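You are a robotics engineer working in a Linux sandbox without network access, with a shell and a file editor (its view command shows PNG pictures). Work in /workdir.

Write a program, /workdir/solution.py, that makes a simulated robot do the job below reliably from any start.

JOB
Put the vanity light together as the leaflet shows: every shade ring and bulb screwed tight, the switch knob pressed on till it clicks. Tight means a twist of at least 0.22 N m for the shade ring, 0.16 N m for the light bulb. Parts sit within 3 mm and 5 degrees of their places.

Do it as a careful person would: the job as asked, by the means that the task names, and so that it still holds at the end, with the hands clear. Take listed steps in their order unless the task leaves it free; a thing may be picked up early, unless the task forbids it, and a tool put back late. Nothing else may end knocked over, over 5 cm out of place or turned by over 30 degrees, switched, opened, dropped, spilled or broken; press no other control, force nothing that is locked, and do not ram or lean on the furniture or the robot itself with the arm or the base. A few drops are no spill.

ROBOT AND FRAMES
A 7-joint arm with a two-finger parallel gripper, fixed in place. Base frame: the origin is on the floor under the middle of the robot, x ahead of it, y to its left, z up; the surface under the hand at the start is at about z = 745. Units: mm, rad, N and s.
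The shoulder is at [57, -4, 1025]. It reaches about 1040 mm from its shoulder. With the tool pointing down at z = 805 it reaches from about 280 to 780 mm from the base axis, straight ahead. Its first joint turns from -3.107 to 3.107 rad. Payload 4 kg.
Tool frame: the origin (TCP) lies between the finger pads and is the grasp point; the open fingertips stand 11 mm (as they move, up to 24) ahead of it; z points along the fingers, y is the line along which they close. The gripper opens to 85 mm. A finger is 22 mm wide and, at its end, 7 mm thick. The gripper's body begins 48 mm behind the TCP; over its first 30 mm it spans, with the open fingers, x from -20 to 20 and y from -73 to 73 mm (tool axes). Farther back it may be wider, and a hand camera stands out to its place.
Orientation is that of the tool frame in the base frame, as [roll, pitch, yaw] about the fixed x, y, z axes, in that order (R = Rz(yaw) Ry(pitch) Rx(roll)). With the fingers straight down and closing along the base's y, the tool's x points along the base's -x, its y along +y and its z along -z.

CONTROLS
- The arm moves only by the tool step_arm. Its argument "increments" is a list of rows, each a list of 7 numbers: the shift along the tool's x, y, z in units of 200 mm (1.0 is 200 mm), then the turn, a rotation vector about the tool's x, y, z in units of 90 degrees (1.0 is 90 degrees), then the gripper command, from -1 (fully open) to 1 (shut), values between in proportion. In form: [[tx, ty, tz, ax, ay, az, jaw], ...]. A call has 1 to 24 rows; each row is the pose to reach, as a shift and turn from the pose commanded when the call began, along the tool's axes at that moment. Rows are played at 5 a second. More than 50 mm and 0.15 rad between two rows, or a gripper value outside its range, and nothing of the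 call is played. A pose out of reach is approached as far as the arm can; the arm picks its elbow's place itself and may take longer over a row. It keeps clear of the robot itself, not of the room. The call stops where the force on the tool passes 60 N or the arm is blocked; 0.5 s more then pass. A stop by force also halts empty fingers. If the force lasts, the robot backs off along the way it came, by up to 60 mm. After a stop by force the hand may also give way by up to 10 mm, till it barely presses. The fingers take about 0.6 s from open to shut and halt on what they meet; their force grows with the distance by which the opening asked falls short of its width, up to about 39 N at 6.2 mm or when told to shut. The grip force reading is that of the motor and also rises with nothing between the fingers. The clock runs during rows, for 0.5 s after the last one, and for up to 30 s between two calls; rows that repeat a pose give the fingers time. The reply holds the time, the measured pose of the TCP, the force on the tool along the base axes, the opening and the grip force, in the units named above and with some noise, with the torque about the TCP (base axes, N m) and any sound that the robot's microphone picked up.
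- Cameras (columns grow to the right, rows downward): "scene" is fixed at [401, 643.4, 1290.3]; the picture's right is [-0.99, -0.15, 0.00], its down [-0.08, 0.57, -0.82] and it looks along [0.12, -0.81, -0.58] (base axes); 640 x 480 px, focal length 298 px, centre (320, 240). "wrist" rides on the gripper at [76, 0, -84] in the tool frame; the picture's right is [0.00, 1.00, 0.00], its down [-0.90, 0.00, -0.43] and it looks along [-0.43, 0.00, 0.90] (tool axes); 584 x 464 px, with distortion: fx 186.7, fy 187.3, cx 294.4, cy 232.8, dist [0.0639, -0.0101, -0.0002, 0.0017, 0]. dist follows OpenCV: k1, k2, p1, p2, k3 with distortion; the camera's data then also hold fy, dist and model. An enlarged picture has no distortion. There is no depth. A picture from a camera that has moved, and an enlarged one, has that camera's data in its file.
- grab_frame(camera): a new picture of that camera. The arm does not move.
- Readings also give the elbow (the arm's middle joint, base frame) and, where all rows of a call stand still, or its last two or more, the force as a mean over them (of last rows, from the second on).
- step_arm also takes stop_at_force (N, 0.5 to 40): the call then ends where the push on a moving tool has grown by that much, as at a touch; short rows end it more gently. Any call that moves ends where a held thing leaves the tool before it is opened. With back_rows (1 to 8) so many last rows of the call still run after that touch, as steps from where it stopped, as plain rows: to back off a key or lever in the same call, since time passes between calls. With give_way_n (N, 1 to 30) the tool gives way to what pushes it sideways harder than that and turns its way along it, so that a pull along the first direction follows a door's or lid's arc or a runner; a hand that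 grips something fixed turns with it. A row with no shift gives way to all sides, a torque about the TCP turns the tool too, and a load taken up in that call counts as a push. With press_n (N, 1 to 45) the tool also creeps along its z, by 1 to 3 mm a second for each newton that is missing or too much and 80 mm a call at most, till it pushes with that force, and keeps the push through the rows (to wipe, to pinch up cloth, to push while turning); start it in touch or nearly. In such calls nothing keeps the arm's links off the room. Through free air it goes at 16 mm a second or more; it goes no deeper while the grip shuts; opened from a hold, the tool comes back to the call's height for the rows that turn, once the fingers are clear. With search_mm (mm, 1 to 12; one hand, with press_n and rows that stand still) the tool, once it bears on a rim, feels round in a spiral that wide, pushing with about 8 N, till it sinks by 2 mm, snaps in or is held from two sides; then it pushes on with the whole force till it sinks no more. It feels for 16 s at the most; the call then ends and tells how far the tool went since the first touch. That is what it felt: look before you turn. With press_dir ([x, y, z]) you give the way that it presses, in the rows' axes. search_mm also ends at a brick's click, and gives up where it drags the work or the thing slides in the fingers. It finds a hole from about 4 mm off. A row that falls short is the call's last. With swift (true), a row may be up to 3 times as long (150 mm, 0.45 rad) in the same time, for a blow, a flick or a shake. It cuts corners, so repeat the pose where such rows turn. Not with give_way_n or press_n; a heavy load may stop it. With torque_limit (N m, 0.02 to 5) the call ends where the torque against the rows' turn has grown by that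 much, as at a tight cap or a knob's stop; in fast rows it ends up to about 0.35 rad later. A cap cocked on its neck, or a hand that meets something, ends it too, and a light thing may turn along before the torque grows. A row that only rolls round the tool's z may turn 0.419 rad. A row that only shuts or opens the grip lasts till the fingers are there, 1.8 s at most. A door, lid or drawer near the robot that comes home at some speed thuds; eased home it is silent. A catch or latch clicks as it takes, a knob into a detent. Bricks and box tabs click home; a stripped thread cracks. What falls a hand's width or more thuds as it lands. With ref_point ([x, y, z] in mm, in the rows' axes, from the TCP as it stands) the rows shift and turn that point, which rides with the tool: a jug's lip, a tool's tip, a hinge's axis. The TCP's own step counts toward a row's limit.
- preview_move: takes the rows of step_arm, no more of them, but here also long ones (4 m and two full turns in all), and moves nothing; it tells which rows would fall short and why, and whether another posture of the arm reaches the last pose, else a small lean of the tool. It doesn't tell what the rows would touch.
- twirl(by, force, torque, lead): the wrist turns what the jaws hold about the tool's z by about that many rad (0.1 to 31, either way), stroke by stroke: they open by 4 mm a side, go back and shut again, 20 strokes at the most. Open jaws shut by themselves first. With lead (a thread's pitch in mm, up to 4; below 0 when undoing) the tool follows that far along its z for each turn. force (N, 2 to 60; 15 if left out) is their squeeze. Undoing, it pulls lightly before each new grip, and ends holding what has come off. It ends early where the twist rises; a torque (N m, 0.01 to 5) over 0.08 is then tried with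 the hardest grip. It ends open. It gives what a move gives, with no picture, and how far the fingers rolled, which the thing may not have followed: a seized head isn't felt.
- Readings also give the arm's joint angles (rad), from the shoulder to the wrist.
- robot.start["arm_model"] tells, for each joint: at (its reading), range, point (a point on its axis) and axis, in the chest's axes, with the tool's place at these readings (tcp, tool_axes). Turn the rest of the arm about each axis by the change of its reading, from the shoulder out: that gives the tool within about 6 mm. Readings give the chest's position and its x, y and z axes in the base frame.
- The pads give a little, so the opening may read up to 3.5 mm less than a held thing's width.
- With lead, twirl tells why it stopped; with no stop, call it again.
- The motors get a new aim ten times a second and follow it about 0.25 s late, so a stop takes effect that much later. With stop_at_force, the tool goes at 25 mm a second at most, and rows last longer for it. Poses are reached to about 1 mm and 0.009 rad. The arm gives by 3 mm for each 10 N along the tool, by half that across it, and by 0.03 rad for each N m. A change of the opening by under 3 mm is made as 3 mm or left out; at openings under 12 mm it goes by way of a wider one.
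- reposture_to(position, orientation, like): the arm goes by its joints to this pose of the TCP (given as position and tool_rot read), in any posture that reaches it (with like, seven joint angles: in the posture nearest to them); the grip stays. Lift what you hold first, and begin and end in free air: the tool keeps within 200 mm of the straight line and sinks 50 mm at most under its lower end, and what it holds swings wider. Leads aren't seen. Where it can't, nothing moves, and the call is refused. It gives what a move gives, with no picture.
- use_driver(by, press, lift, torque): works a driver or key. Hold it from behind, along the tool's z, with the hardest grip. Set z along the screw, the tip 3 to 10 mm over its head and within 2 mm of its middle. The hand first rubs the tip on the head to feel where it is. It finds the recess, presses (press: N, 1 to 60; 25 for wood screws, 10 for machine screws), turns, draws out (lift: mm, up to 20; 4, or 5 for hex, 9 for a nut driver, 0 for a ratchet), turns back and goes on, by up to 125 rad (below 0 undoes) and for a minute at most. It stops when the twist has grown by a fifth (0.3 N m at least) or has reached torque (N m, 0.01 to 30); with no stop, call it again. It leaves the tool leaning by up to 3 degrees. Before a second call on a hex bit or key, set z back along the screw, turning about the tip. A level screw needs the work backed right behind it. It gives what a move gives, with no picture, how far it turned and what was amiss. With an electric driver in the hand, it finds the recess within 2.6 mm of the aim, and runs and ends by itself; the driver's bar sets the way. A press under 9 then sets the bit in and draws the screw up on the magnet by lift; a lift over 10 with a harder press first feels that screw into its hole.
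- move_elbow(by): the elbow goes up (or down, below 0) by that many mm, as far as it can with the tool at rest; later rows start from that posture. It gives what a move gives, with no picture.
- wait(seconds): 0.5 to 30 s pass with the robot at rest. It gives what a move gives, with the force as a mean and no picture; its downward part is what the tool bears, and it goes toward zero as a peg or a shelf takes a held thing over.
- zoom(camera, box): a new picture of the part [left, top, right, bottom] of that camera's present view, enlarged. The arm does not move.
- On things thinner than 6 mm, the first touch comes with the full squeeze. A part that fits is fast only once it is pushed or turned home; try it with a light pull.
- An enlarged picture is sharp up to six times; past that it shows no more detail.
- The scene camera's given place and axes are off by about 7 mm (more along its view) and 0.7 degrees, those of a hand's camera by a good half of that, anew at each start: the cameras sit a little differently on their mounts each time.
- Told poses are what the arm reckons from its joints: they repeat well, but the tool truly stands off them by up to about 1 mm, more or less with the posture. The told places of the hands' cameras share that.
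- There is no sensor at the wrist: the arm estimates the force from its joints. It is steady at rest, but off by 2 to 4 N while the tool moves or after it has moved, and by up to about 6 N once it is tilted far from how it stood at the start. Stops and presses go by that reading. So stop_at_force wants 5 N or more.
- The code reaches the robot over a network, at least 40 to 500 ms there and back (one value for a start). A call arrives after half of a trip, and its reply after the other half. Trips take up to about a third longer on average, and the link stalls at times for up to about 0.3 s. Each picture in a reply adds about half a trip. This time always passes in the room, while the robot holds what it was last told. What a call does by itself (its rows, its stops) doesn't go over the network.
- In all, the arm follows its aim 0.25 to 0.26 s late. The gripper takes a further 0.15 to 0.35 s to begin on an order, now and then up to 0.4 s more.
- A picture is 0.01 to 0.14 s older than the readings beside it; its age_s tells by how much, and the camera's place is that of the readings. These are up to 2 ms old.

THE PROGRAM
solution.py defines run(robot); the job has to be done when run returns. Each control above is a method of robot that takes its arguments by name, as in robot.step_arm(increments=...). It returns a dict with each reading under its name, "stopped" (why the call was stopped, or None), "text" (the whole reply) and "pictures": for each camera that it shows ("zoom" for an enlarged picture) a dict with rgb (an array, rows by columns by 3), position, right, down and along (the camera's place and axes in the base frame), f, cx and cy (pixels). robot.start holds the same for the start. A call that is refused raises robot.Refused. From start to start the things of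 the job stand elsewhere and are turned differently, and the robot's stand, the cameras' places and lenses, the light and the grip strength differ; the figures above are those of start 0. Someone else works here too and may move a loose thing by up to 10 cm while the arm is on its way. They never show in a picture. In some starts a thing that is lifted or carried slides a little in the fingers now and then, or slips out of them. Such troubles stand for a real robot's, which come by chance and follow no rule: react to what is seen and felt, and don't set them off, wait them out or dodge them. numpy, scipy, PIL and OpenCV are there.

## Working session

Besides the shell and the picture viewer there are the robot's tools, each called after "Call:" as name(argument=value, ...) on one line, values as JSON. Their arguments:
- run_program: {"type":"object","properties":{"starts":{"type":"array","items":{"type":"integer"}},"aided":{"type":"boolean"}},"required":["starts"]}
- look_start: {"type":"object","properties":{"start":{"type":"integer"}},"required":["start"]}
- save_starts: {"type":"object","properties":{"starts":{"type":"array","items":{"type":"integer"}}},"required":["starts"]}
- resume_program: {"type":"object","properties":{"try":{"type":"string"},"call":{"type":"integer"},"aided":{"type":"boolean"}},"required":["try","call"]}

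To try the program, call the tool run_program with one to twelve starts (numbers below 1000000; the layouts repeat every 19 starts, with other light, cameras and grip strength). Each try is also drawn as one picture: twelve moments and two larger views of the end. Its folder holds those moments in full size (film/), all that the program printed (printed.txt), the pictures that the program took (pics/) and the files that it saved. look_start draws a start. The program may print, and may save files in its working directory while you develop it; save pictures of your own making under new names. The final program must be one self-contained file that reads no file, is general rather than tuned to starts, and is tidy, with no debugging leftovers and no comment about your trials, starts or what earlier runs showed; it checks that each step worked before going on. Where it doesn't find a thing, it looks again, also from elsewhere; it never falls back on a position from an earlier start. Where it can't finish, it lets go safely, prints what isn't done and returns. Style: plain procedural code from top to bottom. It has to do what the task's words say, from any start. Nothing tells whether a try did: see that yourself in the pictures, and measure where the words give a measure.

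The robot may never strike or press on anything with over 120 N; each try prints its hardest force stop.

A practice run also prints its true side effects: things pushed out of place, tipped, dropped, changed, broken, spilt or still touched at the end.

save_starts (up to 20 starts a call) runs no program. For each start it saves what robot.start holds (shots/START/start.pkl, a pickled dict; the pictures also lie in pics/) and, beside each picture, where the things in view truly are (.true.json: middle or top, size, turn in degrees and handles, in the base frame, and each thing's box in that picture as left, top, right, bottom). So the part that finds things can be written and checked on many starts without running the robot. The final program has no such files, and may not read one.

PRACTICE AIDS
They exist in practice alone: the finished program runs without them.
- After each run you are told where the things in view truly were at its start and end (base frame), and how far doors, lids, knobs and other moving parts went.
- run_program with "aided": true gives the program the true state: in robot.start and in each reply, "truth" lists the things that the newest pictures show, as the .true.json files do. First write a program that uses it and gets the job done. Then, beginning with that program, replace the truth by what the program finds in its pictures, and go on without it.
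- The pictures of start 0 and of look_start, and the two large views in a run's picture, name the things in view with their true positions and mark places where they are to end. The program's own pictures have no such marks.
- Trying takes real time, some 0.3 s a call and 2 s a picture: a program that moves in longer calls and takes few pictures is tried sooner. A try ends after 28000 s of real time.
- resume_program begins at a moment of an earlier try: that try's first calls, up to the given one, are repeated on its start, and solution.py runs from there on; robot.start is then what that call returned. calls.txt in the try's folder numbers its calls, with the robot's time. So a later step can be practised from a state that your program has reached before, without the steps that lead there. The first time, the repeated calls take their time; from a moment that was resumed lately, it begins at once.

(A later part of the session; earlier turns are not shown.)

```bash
    if abs(polar(job.tool)[0] - azimuths[-1]) < abs(polar(job.tool)[0] - azimuths[0]):
        azimuths = azimuths[::-1]
    stations = [from_polar(azimuth, radius, job.table + height, 0, -lean)
                for azimuth in azimuths for radius, lean in ((380, 0.0), (480, 0.65))]
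    job.opening = OPEN
    reposture(stations[0])
    pictures = []
    for station in stations:
        follow([station])
        pictures.append(take_picture([146, 20, 438, 252]))
    return pictures


def overlook(place, points):
    """Take the hand high over a place, untwisted and with the elbow up, and picture these points."""
    azimuth, radius = polar(frame(place[:3, 3], DOWN[:3, :3]))[:2]
    stand_off = np.clip(radius - 60, 380, 600)
    pose = from_polar(azimuth, stand_off, job.table + 270, 0, -np.clip((radius - stand_off - 30) / 330, 0, 0.8))
    job.opening = OPEN
    way = way_to(pose)
    if way is None:
        go_clear()
        reposture(shift(z=60) @ pose)
    follow(way or [pose])
    if abs(job.joints[2]) > 0.35:
        note(job.robot.move_elbow(by=200))
        follow([pose])
    return picture_of(points, 45)


def look_round(thing):
    """A picture from above of the table round a thing."""
    return overlook(thing.pose, circle(130, job.table + 20, 50)[:, :3] + thing.pose[:3, 3] * [1, 1, 0])


def sight_socket(index, picture):
    """The socket's mouth in a close picture, or None."""
    for pose in scan('mouth', [socket_pose(index)], grid(10, 10, 1.5), [picture], 1.5):
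        pose, score = fit('mouth', pose, [picture], UPRIGHT)
        if score > 0.5:
            return pose
    return None


def sight_stem(picture, expected):
    found = scan('stem', [expected], grid(6, 6, 1), [picture], 1.0, 3, 2)
    return max((fit('stem', pose, [picture], (2, 2, 0.5, 0.001, 0.001, 0.001), reaches=(1.5, 0.8)) for pose in found),
               key=lambda f: f[1], default=(expected, 0.0))


def study_bar(sightings):
    """Look closely at the sockets, to place bar and camera exactly and to tell the end with the stem."""
    nearest = min(range(3), key=lambda index: norm(socket_pose(index)[:2, 3] - job.shoulder[:2]))
    stations = [(index, 0.45, 0.0) for index in (0, 2)] + [(nearest, 0.0, twist) for twist in (-2.1, 0.0, 2.1)]
    ends, close = {}, []
    for index, lean, twist in stations:
        socket = socket_pose(index)
        azimuth, radius, height = polar(socket @ DOWN)[:3]
        travel(within_reach(from_polar(azimuth, radius, height, 0, -lean, twist) @ shift(-20, 0, -110)))
        picture = picture_of(placed(socket, surface('mouth')), 15)
        pose = sight_socket(index, picture)
        if pose is not None:
            close.append(sighting(index, picture, pose))
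        if lean:
            ends[index] = picture_of(placed(job.bar @ shift((index - 1) * STEM_ALONG, 0, STEM_TOP), surface('stem')), 20)
    if len(close) < 5:
        raise RuntimeError('the sockets cannot be made out')
    calibrate(sightings + close)
    scores = {index: sight_stem(picture, job.bar @ shift((index - 1) * STEM_ALONG, 0, STEM_TOP))[1]
              for index, picture in ends.items()}
    log('stem', scores, job.table, job.mount[:3, 3])
    if max(scores.values()) < 0.35:
        raise RuntimeError('the switch stem cannot be made out')
    if scores[0] > scores[2]:
        job.bar = job.bar @ turn(z=pi)


def take_stock(pictures):
    """Bring the places of the leaflet, the holder and the loose parts up to date."""
    leaflet = find_leaflet(pictures)
    job.leaflet = job.leaflet if leaflet is None else leaflet
    for thing in [job.holder] + loose_parts():
        thing.lost = thing.lost or not confirm(thing, pictures)
    for kind in ('holder', 'shade', 'ring', 'bulb', 'knob'):
        lost = sorted((thing for thing in job.parts + [job.holder] if thing.lost and thing.kind == kind),
                      key=lambda thing: not thing.fell)
        for thing, pose in zip(lost, search(lost[0], pictures, job.bar, (650, 400), len(lost)) if lost else []):
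            thing.pose, thing.lost = pose, False
    points = obstacles()
    feet = points[points[:, 2] < job.table + 25, :2]
    job.table_top = ConvexHull(feet).equations
    job.area = ConvexHull(np.vstack([feet, job.shoulder[:2] + grid(250, 250, 250)[:, :2]])).equations
    log('stock', [(thing.kind, None if thing.lost else thing.pose[:2, 3].round()) for thing in job.parts + [job.holder]])


def get_bearings():
    """Find the bar, learn where the camera sits, and find the other things."""
    pictures = survey()
    job.mount, job.table = frame(CAMERA_PLACE, CAMERA_AXES), TABLE_GUESS
    bar, sightings = find_bar(pictures)
    if bar is None:
        raise RuntimeError('the lamp bar cannot be found')
    job.bar = bar
    calibrate(sightings)
    job.leaflet = find_leaflet(pictures)
    if job.leaflet is None and job.surveys < 3:
        raise RuntimeError('the leaflet cannot be found')
    study_bar(sightings)
    take_stock(pictures)
    job.oriented = True


def look_again():
    """Look over the whole table anew."""
    go_clear()
    pictures = survey()
    if not track_bar(pictures):
        bar = find_bar(pictures)[0]
        if bar is None:
            raise RuntimeError('the lamp bar cannot be found')
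        move_bar(bar if angle_between(bar, job.bar) < pi / 2 else bar @ turn(z=pi))
        track_bar(pictures)
    take_stock(pictures)


def check_surroundings(picture):
    """Keep track of the loose things under the camera: someone may have moved one."""
    for thing in [job.holder] * (not job.holder.lost) + loose_parts():
        in_sight = in_view(picture, project(picture, placed(thing.pose, surface(thing.kind)))).mean() > 0.95
        if in_sight and apart(thing.pose, camera(picture)) < 200 and not confirm(thing, [picture]):
            relocate(thing, [picture], 120)


def check_bar():
    """See from above that the bar is where it was."""
    picture = overlook(job.bar, placed(job.bar, rectangle(SOCKET_SPACING + 20, 40, SOCKET_TOP)))
    if not track_bar([picture]):
        look_again()


def check_part(part):
    """See from above that a loose part is where it was, or where it has got to."""
    picture = look_round(part)
    check_surroundings(picture)
    if not confirm(part, [picture]) and not relocate(part, [picture], 130):
        part.lost = True
        raise RuntimeError(f'a {part.kind} is not where it was')


# ---------------------------------------------------------------- handling the parts

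def pick_up(part, goal, rise):
    """Take a part in a way that suits its goal. Gives the tool's pose planned for the goal, or None if there is no way."""
    about = PARTS[part.kind]
    for _ in range(4):
        set_fingers(about.opening)
        plan = choose_transfer(part, goal, rise)
        if plan is None:
            return None
        way, hold, planned, place = plan
        log('plan', part.kind, 'pick', polar(planned), 'place', polar(place), 'hold', np.degrees(rotation_vector(hold @ DOWN)).round(), norm(hold[:3, 3]))
        follow(way)
        before = part.pose
        if not confirm(part, [picture_of(placed(part.pose, surface(part.kind)), 22)]):
            part.tried.append(hold)
            check_part(part)
            continue
        pick = min(spun(part.kind, part.pose, hold), key=lambda pose: angle_between(pose, planned))
        if distance(before, part.pose) < 3 and angle_between(pick, planned) < 0.1:
            break
    else:
        raise RuntimeError(f'the {part.kind} does not stay put')
    part.tried.append(hold)
    follow([pick @ shift(z=-60)], stride=10)
    if feel_way(pick @ shift(z=-30)) > 5 or feel_way(pick) > 2.5:
        raise RuntimeError(f'the fingers met something on their way to the {part.kind}')
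    job.hold, job.taken_at = inv(job.tool) @ part.pose, job.tool
    set_fingers(0.0)
    if abs(job.gap - about.width) > min(2.3, 0.5 * about.width):
        raise RuntimeError(f'the fingers did not close on the {part.kind} (gap {job.gap})')
    job.held = part
    follow([shift(z=25) @ job.tool], stride=8)
    return place


def measure_hold():
    """See how the part now lies in the fingers. It slides downward more readily than any other way."""
    kind = job.held.kind
    picture = picture_of(placed(job.tool @ job.hold, surface(kind)), 10)
    expected, pivot, axes = picture.tool @ job.hold, picture.tool @ shift(z=10), picture.tool[:3, :3]
    poses = [pivot @ turn(y=angle) @ inv(pivot) @ expected for angle in radians(np.arange(-20, 21, 4))]
    offsets = grid(12, 14, 2)[:, [0, 2, 1]] @ axes.T
    seeds = [shift(z=-slide) @ expected for slide in (0, 3, 6)] + scan(kind, poses, offsets, [picture], 2.0, 3, 3)
    fits = [fit(kind, pose, [picture], HOLD_SLACK[kind], axes) for pose in seeds]
    pose, score = max(fits, key=lambda f: f[1] - 0.012 * apart(f[0], expected) - 0.6 * angle_between(f[0], expected))
    log('hold', kind, [round(f[1], 2) for f in fits], (pose - expected)[:3, 3] @ axes, np.degrees(rotation_vector(pose @ inv(expected))) @ axes, dbg=(picture, kind, pose))
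    if score < 0.3:
        raise RuntimeError(f'the {kind} cannot be made out in the fingers')
    job.hold = inv(picture.tool) @ pose


def measure_place(kind, index):
    """Look at the socket or stem that comes next, and correct the bar's pose by it."""
    expected = stem_pose() if kind == 'knob' else socket_pose(index)
    picture = picture_of(placed(expected, surface('stem' if kind == 'knob' else 'mouth')), 14, load_in_hand())
    if kind == 'knob':
        pose, score = sight_stem(picture, expected)
        pose = pose if score > 0.3 else None
    else:
        pose = sight_socket(index, picture)
    log('place', dbg=(picture, 'stem' if kind == 'knob' else 'mouth', expected)) if pose is None else None
    if pose is None:
        raise RuntimeError(f'the place for the {kind} cannot be made out')
    eye = camera(picture)[:3, 3]
    ray = pose[:3, 3] - eye
    change = eye + ray * (expected[2, 3] - eye[2]) / ray[2] - expected[:3, 3]
    log('place', kind, change, pose[2, 3] - expected[2, 3], dbg=(picture, 'stem' if kind == 'knob' else 'mouth', pose))
    move_bar(shift(*change) @ job.bar)


def placing_pose(goal, rise, planned):
    """The tool's pose that puts the held part at the goal, as like the planned one as may be."""
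    poses = spun(job.held.kind, goal, inv(job.hold))
    biases = np.array([3 * angle_between(pose, planned) for pose in poses])
    best = best_poses(poses, rise, obstacles(), PARTS[job.held.kind].opening, 1, biases)
    if not best:
        raise RuntimeError(f'the {job.held.kind} cannot be placed as it is held')
    return best[0][1]


def withdraw():
    follow([job.tool @ shift(z=-30), within_reach(job.tool @ shift(z=-55))], stride=10)


def let_go():
    part, job.held = job.held, None
    part.pose = job.tool @ job.hold
    set_fingers(PARTS[part.kind].opening)
    withdraw()


def put_on(index, place):
    """Set the held part on its socket or stem. Where it catches on the rim, lift it and try beside."""
    part, about = job.held, PARTS[job.held.kind]
    target, radius = (stem_pose(), 11) if part.kind == 'knob' else (socket_pose(index), 21)
    tries = np.vstack([np.zeros(3), circle(1.5, 0, 1)[:, :3], circle(3.0, 0, 1.5)[:, :3]])
    for count in (5, len(tries)):
        viewpoint(shift(z=about.rise + 12) @ place, target, radius)
        measure_hold()
        measure_place(part.kind, index)
        place = placing_pose(place_pose(part.kind, index, about.set_at), about.rise, place)
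        travel(shift(z=about.rise) @ place)
        height = about.rise - 3
        for offset in tries[:count]:
            aim = shift(*offset) @ place
            follow([shift(z=height) @ aim], stride=10)
            feel_way(shift(z=-7) @ aim)
            height = job.tool[2, 3] - place[2, 3]
            log('put on', part.kind, job.tool[:3, 3] - place[:3, 3])
            if height < about.leeway:
                part.socket = index
                return let_go()
            height += 5
            follow([shift(z=5) @ job.tool], stride=10)
        follow([shift(z=about.rise) @ place], stride=10)
    raise RuntimeError(f'the {part.kind} does not go on')


def lay_down(place):
    """Lower the held part till it rests, with the tool at about this pose, and let go."""
    travel(shift(z=25) @ place)
    feel_way(shift(z=-5) @ place, force=6)
    let_go()


def mounted_shades():
    return [('shade', place_pose('shade', index, PARTS['shade'].home)) for index in range(3)]


def free_places(part):
    """Poses for laying a part down on free table, the roomiest first."""
    spots = placed(job.bar, grid(600, 380, 20))
    spots = spots[(spots[:, :2] @ job.table_top[:, :2].T + job.table_top[:, 2]).max(axis=1) < -50]
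    points = obstacles([part], mounted_shades())[::3, :2]
    radii = norm(spots[:, :2] - job.shoulder[:2], axis=1)
    merits = np.array([min(norm(points - place[:2], axis=1).min(), 110) for place in spots]) - 0.12 * np.abs(radii - 530)
    goals = []
    for _ in range(4):
        place = spots[merits.argmax(), :2]
        merits[norm(spots[:, :2] - place, axis=1) < 60] = -np.inf
        azimuth = np.arctan2(*(place - job.shoulder[:2])[::-1])
        yaws = (pi + 0.7, pi - 0.7, pi + 1.4, pi - 1.4) if part.kind == 'bulb' else (0,)
        goals += [shift(*place) @ resting(part.kind, azimuth + yaw, part.kind == 'bulb') for yaw in yaws]
    return goals


def move_aside(part):
    """Lay a part where it can be taken for the lamp, even when the shades are on."""
    about = PARTS[part.kind]
    later = obstacles([part], mounted_shades() if part.kind in ('ring', 'bulb') else [])
    for goal in free_places(part):
        there = SimpleNamespace(kind=part.kind, pose=goal, tried=[])
        if transfers(there, place_pose(part.kind, 1, about.set_at), about.rise, later, later):
            log('move aside', part.kind, part.pose[:3, 3], goal[:3, 3])
            place = pick_up(part, goal, 25)
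            if place is not None:
                part.tried = []
                return lay_down(place)
    raise RuntimeError(f'found no way to take the {part.kind}')


def make_room():
    """Move the rings and bulbs that the shades would box in."""
    for part in loose_parts('ring') + loose_parts('bulb'):
        later = obstacles(loose_parts('shade') + loose_parts('knob'), mounted_shades())
        lamp = obstacles(job.parts, mounted_shades())
        about = PARTS[part.kind]
        if off_plate(placed(inv(job.bar), part.pose[:3, 3])) < 110:
            options = transfers(part, place_pose(part.kind, 1, about.set_at), about.rise, later, lamp)
            log('room', part.kind, options[0][0] if options else None)
            if not options or options[0][0] > HARD:
                check_part(part)
                move_aside(part)
    job.room_made = True


def bring(kind):
    """Take a loose part of this kind and set it on a free place of the lamp, or else somewhere handier."""
    about = PARTS[kind]
    check_bar()
    choices = []
    for part in loose_parts(kind):
        index = min(set(range(about.count)) - set(on_lamp(kind)), key=lambda index: apart(part.pose, socket_pose(index)))
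        options = transfers(part, place_pose(kind, index, about.set_at), about.rise)
        choices.append((options[0][0] if options else np.inf, part, index))
    if not choices:
        return
    cost, part, index = min(choices, key=lambda choice: min(choice[0], 2 * HARD) + choice[1].turns_taken)
    log('bring', kind, [(round(c[0], 1), c[1].pose[:2, 3].round(), c[2]) for c in choices])
    part.turns_taken += 1
    check_part(part)
    toppled = kind != 'bulb' and is_lying(part.pose)
    direct = not toppled and (cost < HARD or kind == 'shade' or part.turns_taken % 2 == 0)
    place = pick_up(part, place_pose(kind, index, about.set_at), about.rise) if direct else None
    if place is None:
        move_aside(part)
    else:
        put_on(index, place)


# ---------------------------------------------------------------- finishing each part

def inspect(part, index):
    """Look for a part on this place of the lamp. Gives its pose there, in the frame of its home, or None."""
    home = place_pose(part.kind, index, PARTS[part.kind].home)
    model = 'globe' if part.kind == 'bulb' else part.kind
    twist = np.clip(polar(job.tool)[5], -1.5, 1.5)
    near = pointing_down(placed(home, [0, 0, surface(part.kind)[:, 2].max() + 45]), twist)
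    viewpoint(near, home, 50 if part.kind == 'shade' else 28)
    picture = picture_of(placed(home, surface(model)), 18)
    offsets = np.vstack([grid(4, 4, 2) + [0, 0, z] for z in range(-2, 22, 2)])
    yaws = np.arange(-6, 6) * pi / 36 if part.kind == 'shade' else [0]
    fits = [fit(model, pose, [picture], (0.7, 0.7, 4, 0.02, 0.02, 0.1))
            for pose in scan(model, [home @ turn(z=yaw) for yaw in yaws], offsets, [picture], 2.0, 3, 4)]
    pose, score = max(fits, key=lambda f: f[1], default=(home, 0.0))
    log('inspect', part.kind, round(score, 2), (inv(home) @ pose)[:3, 3], np.degrees(rotation_vector(inv(home) @ pose)), dbg=(picture, model, pose))
    if score < SURE[part.kind] or apart(pose, home) > 4 or not right_colour(model, pose, [picture]):
        return None
    part.pose = pose
    return inv(home) @ pose


def press_home():
    """Press the knob down with the shut fingertips till it clicks."""
    top = placed(place_pose('knob', 0, PARTS['knob'].set_at), [0, 0, 11 + fingertip(0)])
    twist = polar(job.tool)[5]
    travel(pointing_down(top + [0, 0, 25], twist))
    set_fingers(0.0)
    feel_way(pointing_down(top + [0, 0, 1], twist))
    for force in (20, 32, 45):
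        if not job.clicked:
            play([job.tool] * 10, press_n=force, press_dir=(-job.tool[2, :3]).tolist())
            log('press', force, job.tool[:3, 3] - top, job.clicked)
    follow([pointing_down(top + [0, 0, 30], twist)], stride=10)
    set_fingers(OPEN)
    if not job.clicked:
        raise RuntimeError('the knob did not click')


def square_up(part, error):
    """Turn a shade on its socket till its corners lie along the bar."""
    about = PARTS['shade']
    set_fingers(about.opening)
    poses = [pose for cost, hold in holds('shade') if cost < 0.6 for pose in spun('shade', part.pose, hold)]
    for _, pick in best_poses(poses, 0, obstacles(), about.opening, 1):
        travel(backed_off(pick), [pick])
        if feel_way(pick @ shift(z=-30)) < 5 and feel_way(pick) < 2.5:
            set_fingers(0.0)
            follow([part.pose @ turn(z=-error) @ inv(part.pose) @ job.tool], stride=4)
            set_fingers(about.opening)
        withdraw()


def screw_tight(part):
    """Turn a ring or bulb down its thread till the twist is there, and try that twist once more."""
    about = PARTS[part.kind]
    grip = part.pose[:3, 3] + [0, 0, about.turn_at]
    set_fingers(about.opening + 6)
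    twist = np.clip(polar(job.tool)[5], -1.5, 1.5)
    travel(pointing_down(grip + [0, 0, 50], twist))
    if feel_way(pointing_down(grip + [0, 0, 25], twist)) > 4 or feel_way(pointing_down(grip, twist)) > 2.5:
        raise RuntimeError(f'the fingers met something on their way to the {part.kind}')
    tight = False
    for _ in range(6):
        reply = note(job.robot.twirl(by=14, force=20, torque=about.torque, lead=about.pitch))
        part.screwed += reply['fingers rolled']
        log('twirl', reply['fingers rolled'], reply['stopped'], job.tool[:3, 3] - grip, job.gap)
        tight = 'torque asked' in str(reply['stopped']) and reply['fingers rolled'] < 0.4
        if tight:
            break
    if tight and part.screwed < (THREAD_TURNS - 1) * 2 * pi:
        note(job.robot.twirl(by=-part.screwed - 2, force=20, lead=-about.pitch))
        tight, part.screwed = False, 0.0
    set_fingers(about.opening + 10)
    follow([pointing_down(job.tool[:3, 3] + [0, 0, rise], polar(job.tool)[5]) for rise in (25, 50)], stride=10)
    if not tight:
        raise RuntimeError(f'the {part.kind} does not run down its thread to a tight seat')


def finish(part):
    """Make a part that was set on the lamp fast, and see that it is home."""
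    seat = inspect(part, part.socket)
    if seat is None:
        check_bar()
        seat = inspect(part, part.socket)
    if seat is None:
        part.socket, part.lost, part.fell = None, True, True
        raise RuntimeError(f'the {part.kind} did not stay on the lamp')
    if part.kind == 'knob':
        press_home()
    elif part.kind != 'shade':
        screw_tight(part)
    elif abs(heading(seat)) > radians(2.5):
        square_up(part, heading(seat))
    else:
        part.done = seat[2, 3] < 3
    if not part.done:
        seat = inspect(part, part.socket)
        part.done = seat is not None and abs(seat[2, 3]) < 3 and (part.kind != 'shade' or abs(heading(seat)) < radians(3.5))
    if not part.done:
        raise RuntimeError(f'the {part.kind} is not home')


# ---------------------------------------------------------------- the job

def retrieve(part):
    """Find a part that fell or went astray: on a place of the lamp, near where it was, or anywhere."""
    if part.fell:
        for index in set(range(PARTS[part.kind].count)) - set(on_lamp(part.kind)):
            if apart(part.pose, place_pose(part.kind, index, 0)) < 30 and inspect(part, index) is not None:
                part.socket, part.lost = index, False
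                return
        if relocate(part, [look_round(part)], 160):
            return
    look_again()


def get_hand_free():
    """After a trouble: put a held part back where it came from, or draw the empty hand out."""
    if job.held is not None:
        lay_down(job.taken_at)
    elif job.tool[2, 3] < job.table + 160:
        set_fingers(min(max(job.opening, job.gap + 10, 20), OPEN))
        withdraw()


def next_step():
    """Take the next step toward the finished lamp, in the leaflet's order."""
    kind = next(part.kind for part in job.parts if not part.done)
    parts = [part for part in job.parts if part.kind == kind and not part.done]
    waiting, lost = [part for part in parts if part.socket is not None], [part for part in parts if part.lost]
    if not job.oriented:
        get_bearings()
    elif waiting:
        finish(waiting[0])
    elif lost:
        retrieve(lost[0])
    elif kind == 'shade' and not job.room_made:
        job.room_made = job.troubles > 2
        make_room()
    else:
        bring(kind)


def attempt(action):
    """Tell whether an action went through."""
    try:
        action()
        return True
    except (RuntimeError, job.robot.Refused) as trouble:
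        print(f'Trouble: {trouble}.')
        job.troubles += 1
        return False


def let_go_here():
    """Lower a held part straight down onto whatever is there, and let go."""
    while job.held is not None and job.tool[2, 3] > job.table and feel_way(shift(z=-40) @ job.tool, force=6) < 5:
        pass
    if job.held is not None:
        let_go()


def new_thing(kind):
    return SimpleNamespace(kind=kind, pose=None, lost=True, fell=False, socket=None, done=False,
                           tried=[], turns_taken=0, screwed=0.0)


def run(robot):
    start = robot.start
    vars(job).update(robot=robot, held=None, hold=None, opening=OPEN, clicked=False, oriented=False, room_made=False,
                     surveys=0, troubles=0, bar=None, leaflet=None, holder=new_thing('holder'), table=TABLE_GUESS,
                     parts=[new_thing(kind) for kind, about in PARTS.items() for _ in range(about.count)],
                     mount=frame(CAMERA_PLACE, CAMERA_AXES),
                     shoulder=np.add(start['chest position'], [*start['arm_model']['point'][0][:2], 0]))
    note(start)
    idle_steps = 0
    while not all(part.done for part in job.parts) and idle_steps < 12:
        done = sum(part.done for part in job.parts)
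        if not attempt(next_step):
            attempt(get_hand_free) or attempt(get_hand_free) or attempt(let_go_here)
        idle_steps = idle_steps + 1 if done == sum(part.done for part in job.parts) else 0
        if job.held is not None:
            break
    if job.oriented:
        attempt(go_clear)
    undone = [part.kind for part in job.parts if not part.done]
    print('Not done: ' + ', '.join(undone) + '.' if undone else 'The vanity light is assembled.')
E
python3 - <<'E'
exec(open('/workdir/dev/ed.py').read())
edit('p4.py',[("# ---------------------------------------------------------------- planning\n\n","# ---------------------------------------------------------------- planning\n\nHARD = 6.0\n\n\n")])
edit('p3.py',[("SCAN_STEP =","""HOLD_SLACK = {'knob': (0.3, 0.4, 3, 0.005, 0.005, 0.005), 'shade': (3, 0.5, 3, 0.01, 0.06, 0.01),
              'ring': (3, 0.5, 3, 0.01, 0.06, 0.01), 'bulb': (3, 0.5, 3, 0.03, 0.06, 0.03)}
SCAN_STEP =""")])
edit('dbg.py',[("        cv2.imwrite(f'd{_L.calls:03d}_{a[0]}_{kind}.jpg', im[..., ::-1])\n","        cv2.imwrite(f'd{_L.calls:03d}_{a[0]}_{kind}.jpg', im[..., ::-1])\n"),
("            if r.get('truth'): _L.truth = r['truth']\n","""            if r.get('truth'): _L.truth = r['truth']
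            if n == 'zoom':
                z = dict(r['pictures']['zoom']); z['rgb'] = cv2.imencode('.png', z['rgb'])[1]
                pickle.dump(dict(shot=z, truth=r.get('truth'), job={a: b for a, b in vars(job).items() if a != 'robot'}, stack=[f.name for f in traceback.extract_stack()]), open(f'z{_L.calls:03d}.pkl', 'wb'))
""")])
edit('plan.py',[("holder=L['holder'],","holder=new_thing('holder'),"),("parts=[SimpleNamespace(kind=k,pose=p,socket=None,done=False) for k,p in L['parts']],gap=85.,opening=85.)\n    mark_out_table()",
"""parts=[new_thing(k) for k,p in L['parts']],gap=85.,opening=85.)
    for t,p in zip(job.parts+[job.holder],[p for k,p in L['parts']]+[L['holder']]): t.pose,t.lost=p,False
    job.parts.sort(key=lambda p:list(PARTS).index(p.kind))
    points = obstacles(); feet = points[points[:, 2] < job.table + 25, :2]
    job.table_top = ConvexHull(feet).equations
    job.area = ConvexHull(np.vstack([feet, job.shoulder[:2] + grid(250, 250, 250)[:, :2]])).equations""")])
E
cat > sim.py <<'E'
# planning-only rehearsal: kinematic stand-in for the robot, perfect vision
exec(open('/workdir/dev/plan.py').read())
MSG=[]
def log(*a,**k):
    if a[0] in('move aside',): MSG.append(f'aside:{a[1]}')
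    if a[0]=='bring' and a[1]!='shade': MSG.append(f'{a[1][0]}{min(c[0] for c in a[2])}')
    if a[0]=='plan' and a[1]=='bulb': MSG.append(f'(h{a[7][1]:.0f},{a[7][0]:.0f},{a[8]:.0f})')
def can_follow(poses):
    prev=job.joints[6]
    for p in in_steps([job.tool]+list(poses),40,.2):
        q=joint_angles(p)
        if not 250<norm(wrist(p))<736 or abs(q[5])>2.1: return False
    return True
MINROOM=[99]
def play(poses,**k):
    job.tool=poses[-1]; job.joints=joint_angles(job.tool); job.gap=job.opening if job.opening else job.gap
    return dict(stopped=None)
def set_fingers(o):
    job.opening=o; job.gap=o if o else {36:23.6,20:2.9,58:47,56:46.4}.get(round(job.gap),0)
def picture_of(*a): return None
def confirm(*a): return True
def check_surroundings(p): pass
def track_bar(p): return True
def measure_hold(): pass
def measure_place(*a): pass
def reposture(p): MSG.append('REPOST'); play([p])
_let=let_go
def let_go():
    p=job.held; _let(); p.pose=at_rest(p.kind,p.pose) if p.socket is None else place_pose(p.kind,p.socket,PARTS[p.kind].set_at)
def finish(part):
    home = place_pose(part.kind, part.socket, PARTS[part.kind].home); twist = np.clip(polar(job.tool)[5], -1.5, 1.5)
    viewpoint(pointing_down(placed(home, [0, 0, surface(part.kind)[:, 2].max() + 45]), twist), home, 50 if part.kind == 'shade' else 28)
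    if part.kind in('ring','bulb'):
        g=part.pose[:3,3]+[0,0,PARTS[part.kind].turn_at]; set_fingers(62); travel(pointing_down(g+[0,0,50],twist))
        if tilt(pointing_down(g))>.01: MSG.append(f'lean{np.degrees(tilt(pointing_down(g))):.1f}')
    part.pose=home; part.done=True
def rehearse(n,mod=None):
    MSG.clear(); setup(n); job.robot=SimpleNamespace(Refused=KeyError,start=None); job.oriented=True; job.room_made=False; job.troubles=0
    if mod: mod()
    play([from_polar(0,450,1050)]); t0=time.time()
    try:
        for k in range(45):
            if all(p.done for p in job.parts): break
            next_step()
        else: MSG.append('ENDLESS')
    except RuntimeError as e:
        import traceback; MSG.append('FAIL '+str(e)+' '+'/'.join(f.name for f in traceback.extract_tb(sys.exc_info()[2])))
    print(n,f'{time.time()-t0:.0f}s',' '.join(MSG),flush=True)
if __name__=='__main__':
    for n in sys.argv[1:]: rehearse(int(n))
E
bash build.sh; export OMP_NUM_THREADS=1 OPENBLAS_NUM_THREADS=1; (python3 sim.py 0 1 2 3 4 5 6 7 8 9 > /tmp/a.txt 2>&1 &  python3 sim.py 10 11 12 13 14 15 16 17 18 > /tmp/b.txt 2>&1; wait); cat /tmp/a.txt /tmp/b.txt
```

```text
0 14s k1.1 r0.3 r0.3 r0.3 b2.5 (h49,0,6) b4.9 (h-49,0,6) b6.4 aside:bulb (h79,0,15) b2.8 (h59,0,6)
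1 3s k0.2 aside:shade aside:shade aside:shade aside:shade FAIL found no way to take the shade rehearse/next_step/bring/move_aside
2 12s k0.2 r0.3 r0.3 r0.3 b0.7 (h0,0,6) b3.7 (h69,0,6) b4.9 (h59,0,14)
3 12s k0.3 r0.3 r0.3 r0.3 b3.3 (h49,0,6) b4.3 (h59,0,14) b4.4 (h59,0,14)
4 15s k0.6 r0.3 r0.3 r0.3 b0.7 (h0,0,6) b3.5 (h69,0,6) b4.0 (h79,0,6)
5 15s k0.2 r0.3 r0.3 r0.3 b0.7 (h0,0,6) b3.4 (h49,0,6) b5.5 (h49,-15,15)
6 12s k0.3 r0.3 r0.6 r0.3 b2.9 (h59,0,6) b3.0 (h59,0,6) b5.3 (h59,-15,15)
7 11s k1.4 aside:bulb (h59,0,14) aside:bulb aside:bulb aside:bulb aside:bulb aside:bulb aside:bulb aside:bulb aside:bulb aside:bulb aside:bulb aside:bulb aside:bulb aside:bulb aside:bulb aside:bulb FAIL found no way to take the bulb rehearse/next_step/make_room/move_aside
8 11s k0.7 aside:bulb aside:bulb aside:bulb aside:bulb aside:bulb aside:bulb aside:bulb aside:bulb aside:bulb aside:bulb aside:bulb aside:bulb aside:bulb aside:bulb aside:bulb aside:bulb FAIL found no way to take the bulb rehearse/next_step/make_room/move_aside
9 2s k0.3 aside:shade aside:shade aside:shade aside:shade FAIL found no way to take the shade rehearse/next_step/bring/move_aside
10 5s k0.2 aside:shade aside:shade aside:shade aside:shade FAIL found no way to take the shade rehearse/next_step/bring/move_aside
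11 16s k0.8 r0.3 r0.3 r0.3 b0.7 (h0,0,6) b2.4 (h39,0,6) b3.6 (h69,0,6)
12 4s k0.2 aside:shade aside:shade aside:shade aside:shade FAIL found no way to take the shade rehearse/next_step/bring/move_aside
13 12s k2.5 r0.3 r0.3 r0.4 b2.8 (h49,0,6) b3.3 (h39,0,6) b4.0 (h-29,0,6)
14 14s k0.2 r0.3 r0.3 r0.3 b0.7 (h0,0,6) b4.1 (h69,-14,6) b4.6 (h69,0,6)
15 16s k0.2 aside:bulb (h59,-15,15) r0.3 r0.3 r0.3 b0.7 (h0,0,6) b2.4 (h39,0,6) b3.3 (h49,15,6)
16 38s k0.2 aside:bulb (h79,0,15) r0.3 r0.3 r0.3 b2.6 (h49,0,6) b4.2 (h69,0,6) binf aside:bulb aside:bulb aside:bulb aside:bulb aside:bulb aside:bulb aside:bulb aside:bulb aside:bulb aside:bulb aside:bulb aside:bulb aside:bulb aside:bulb aside:bulb aside:bulb FAIL found no way to take the bulb rehearse/next_step/bring/move_aside
17 11s k0.3 r0.3 r0.3 r0.3 b2.9 (h49,0,6) b4.1 (h19,0,6) b4.4 (h-39,0,6)
18 12s k0.2 aside:bulb (h79,0,15) r0.3 r0.3 r0.3 b2.7 (h59,0,6) b2.8 (h49,0,6) b5.0 (h79,0,6)
```

```bash
cd /workdir; ls; ls dev; wc -l dev/p*.py dev/dbg.py solution.py; cat dev/build.sh; nproc
```

```text
data
dev
pics
runs
shots
solution.py
start0
tmp_list.py
v
base.py
build.sh
dbg.py
e.npy
e1.py
ed.py
g1.py
g2.py
g3.py
h.py
hand.py
kin.py
lg.sh
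mk_layouts.py
mosaic.py
old1
p0.py
p1.py
p2.py
p3.py
p4.py
p5.py
plan.py
sheet.py
show.py
sim.py
t1.py
t2.py
t3.py
t4.py
t5.py
t6.py
vis0.py
x1.py
x2.py
x3.py
x4.py
zp.py
   282 dev/p0.py
   124 dev/p1.py
   200 dev/p2.py
   233 dev/p3.py
   189 dev/p4.py
   564 dev/p5.py
    21 dev/plan.py
    51 dev/dbg.py
  1643 solution.py
  3307 total
#!/bin/bash
cd /workdir/dev; cat p0.py p1.py p2.py p3.py p4.py p5.py dbg.py > ../solution.py; python3 -m pyflakes ../solution.py 2>/dev/null || python3 -c "import ast;ast.parse(open('../solution.py').read())"
2
```

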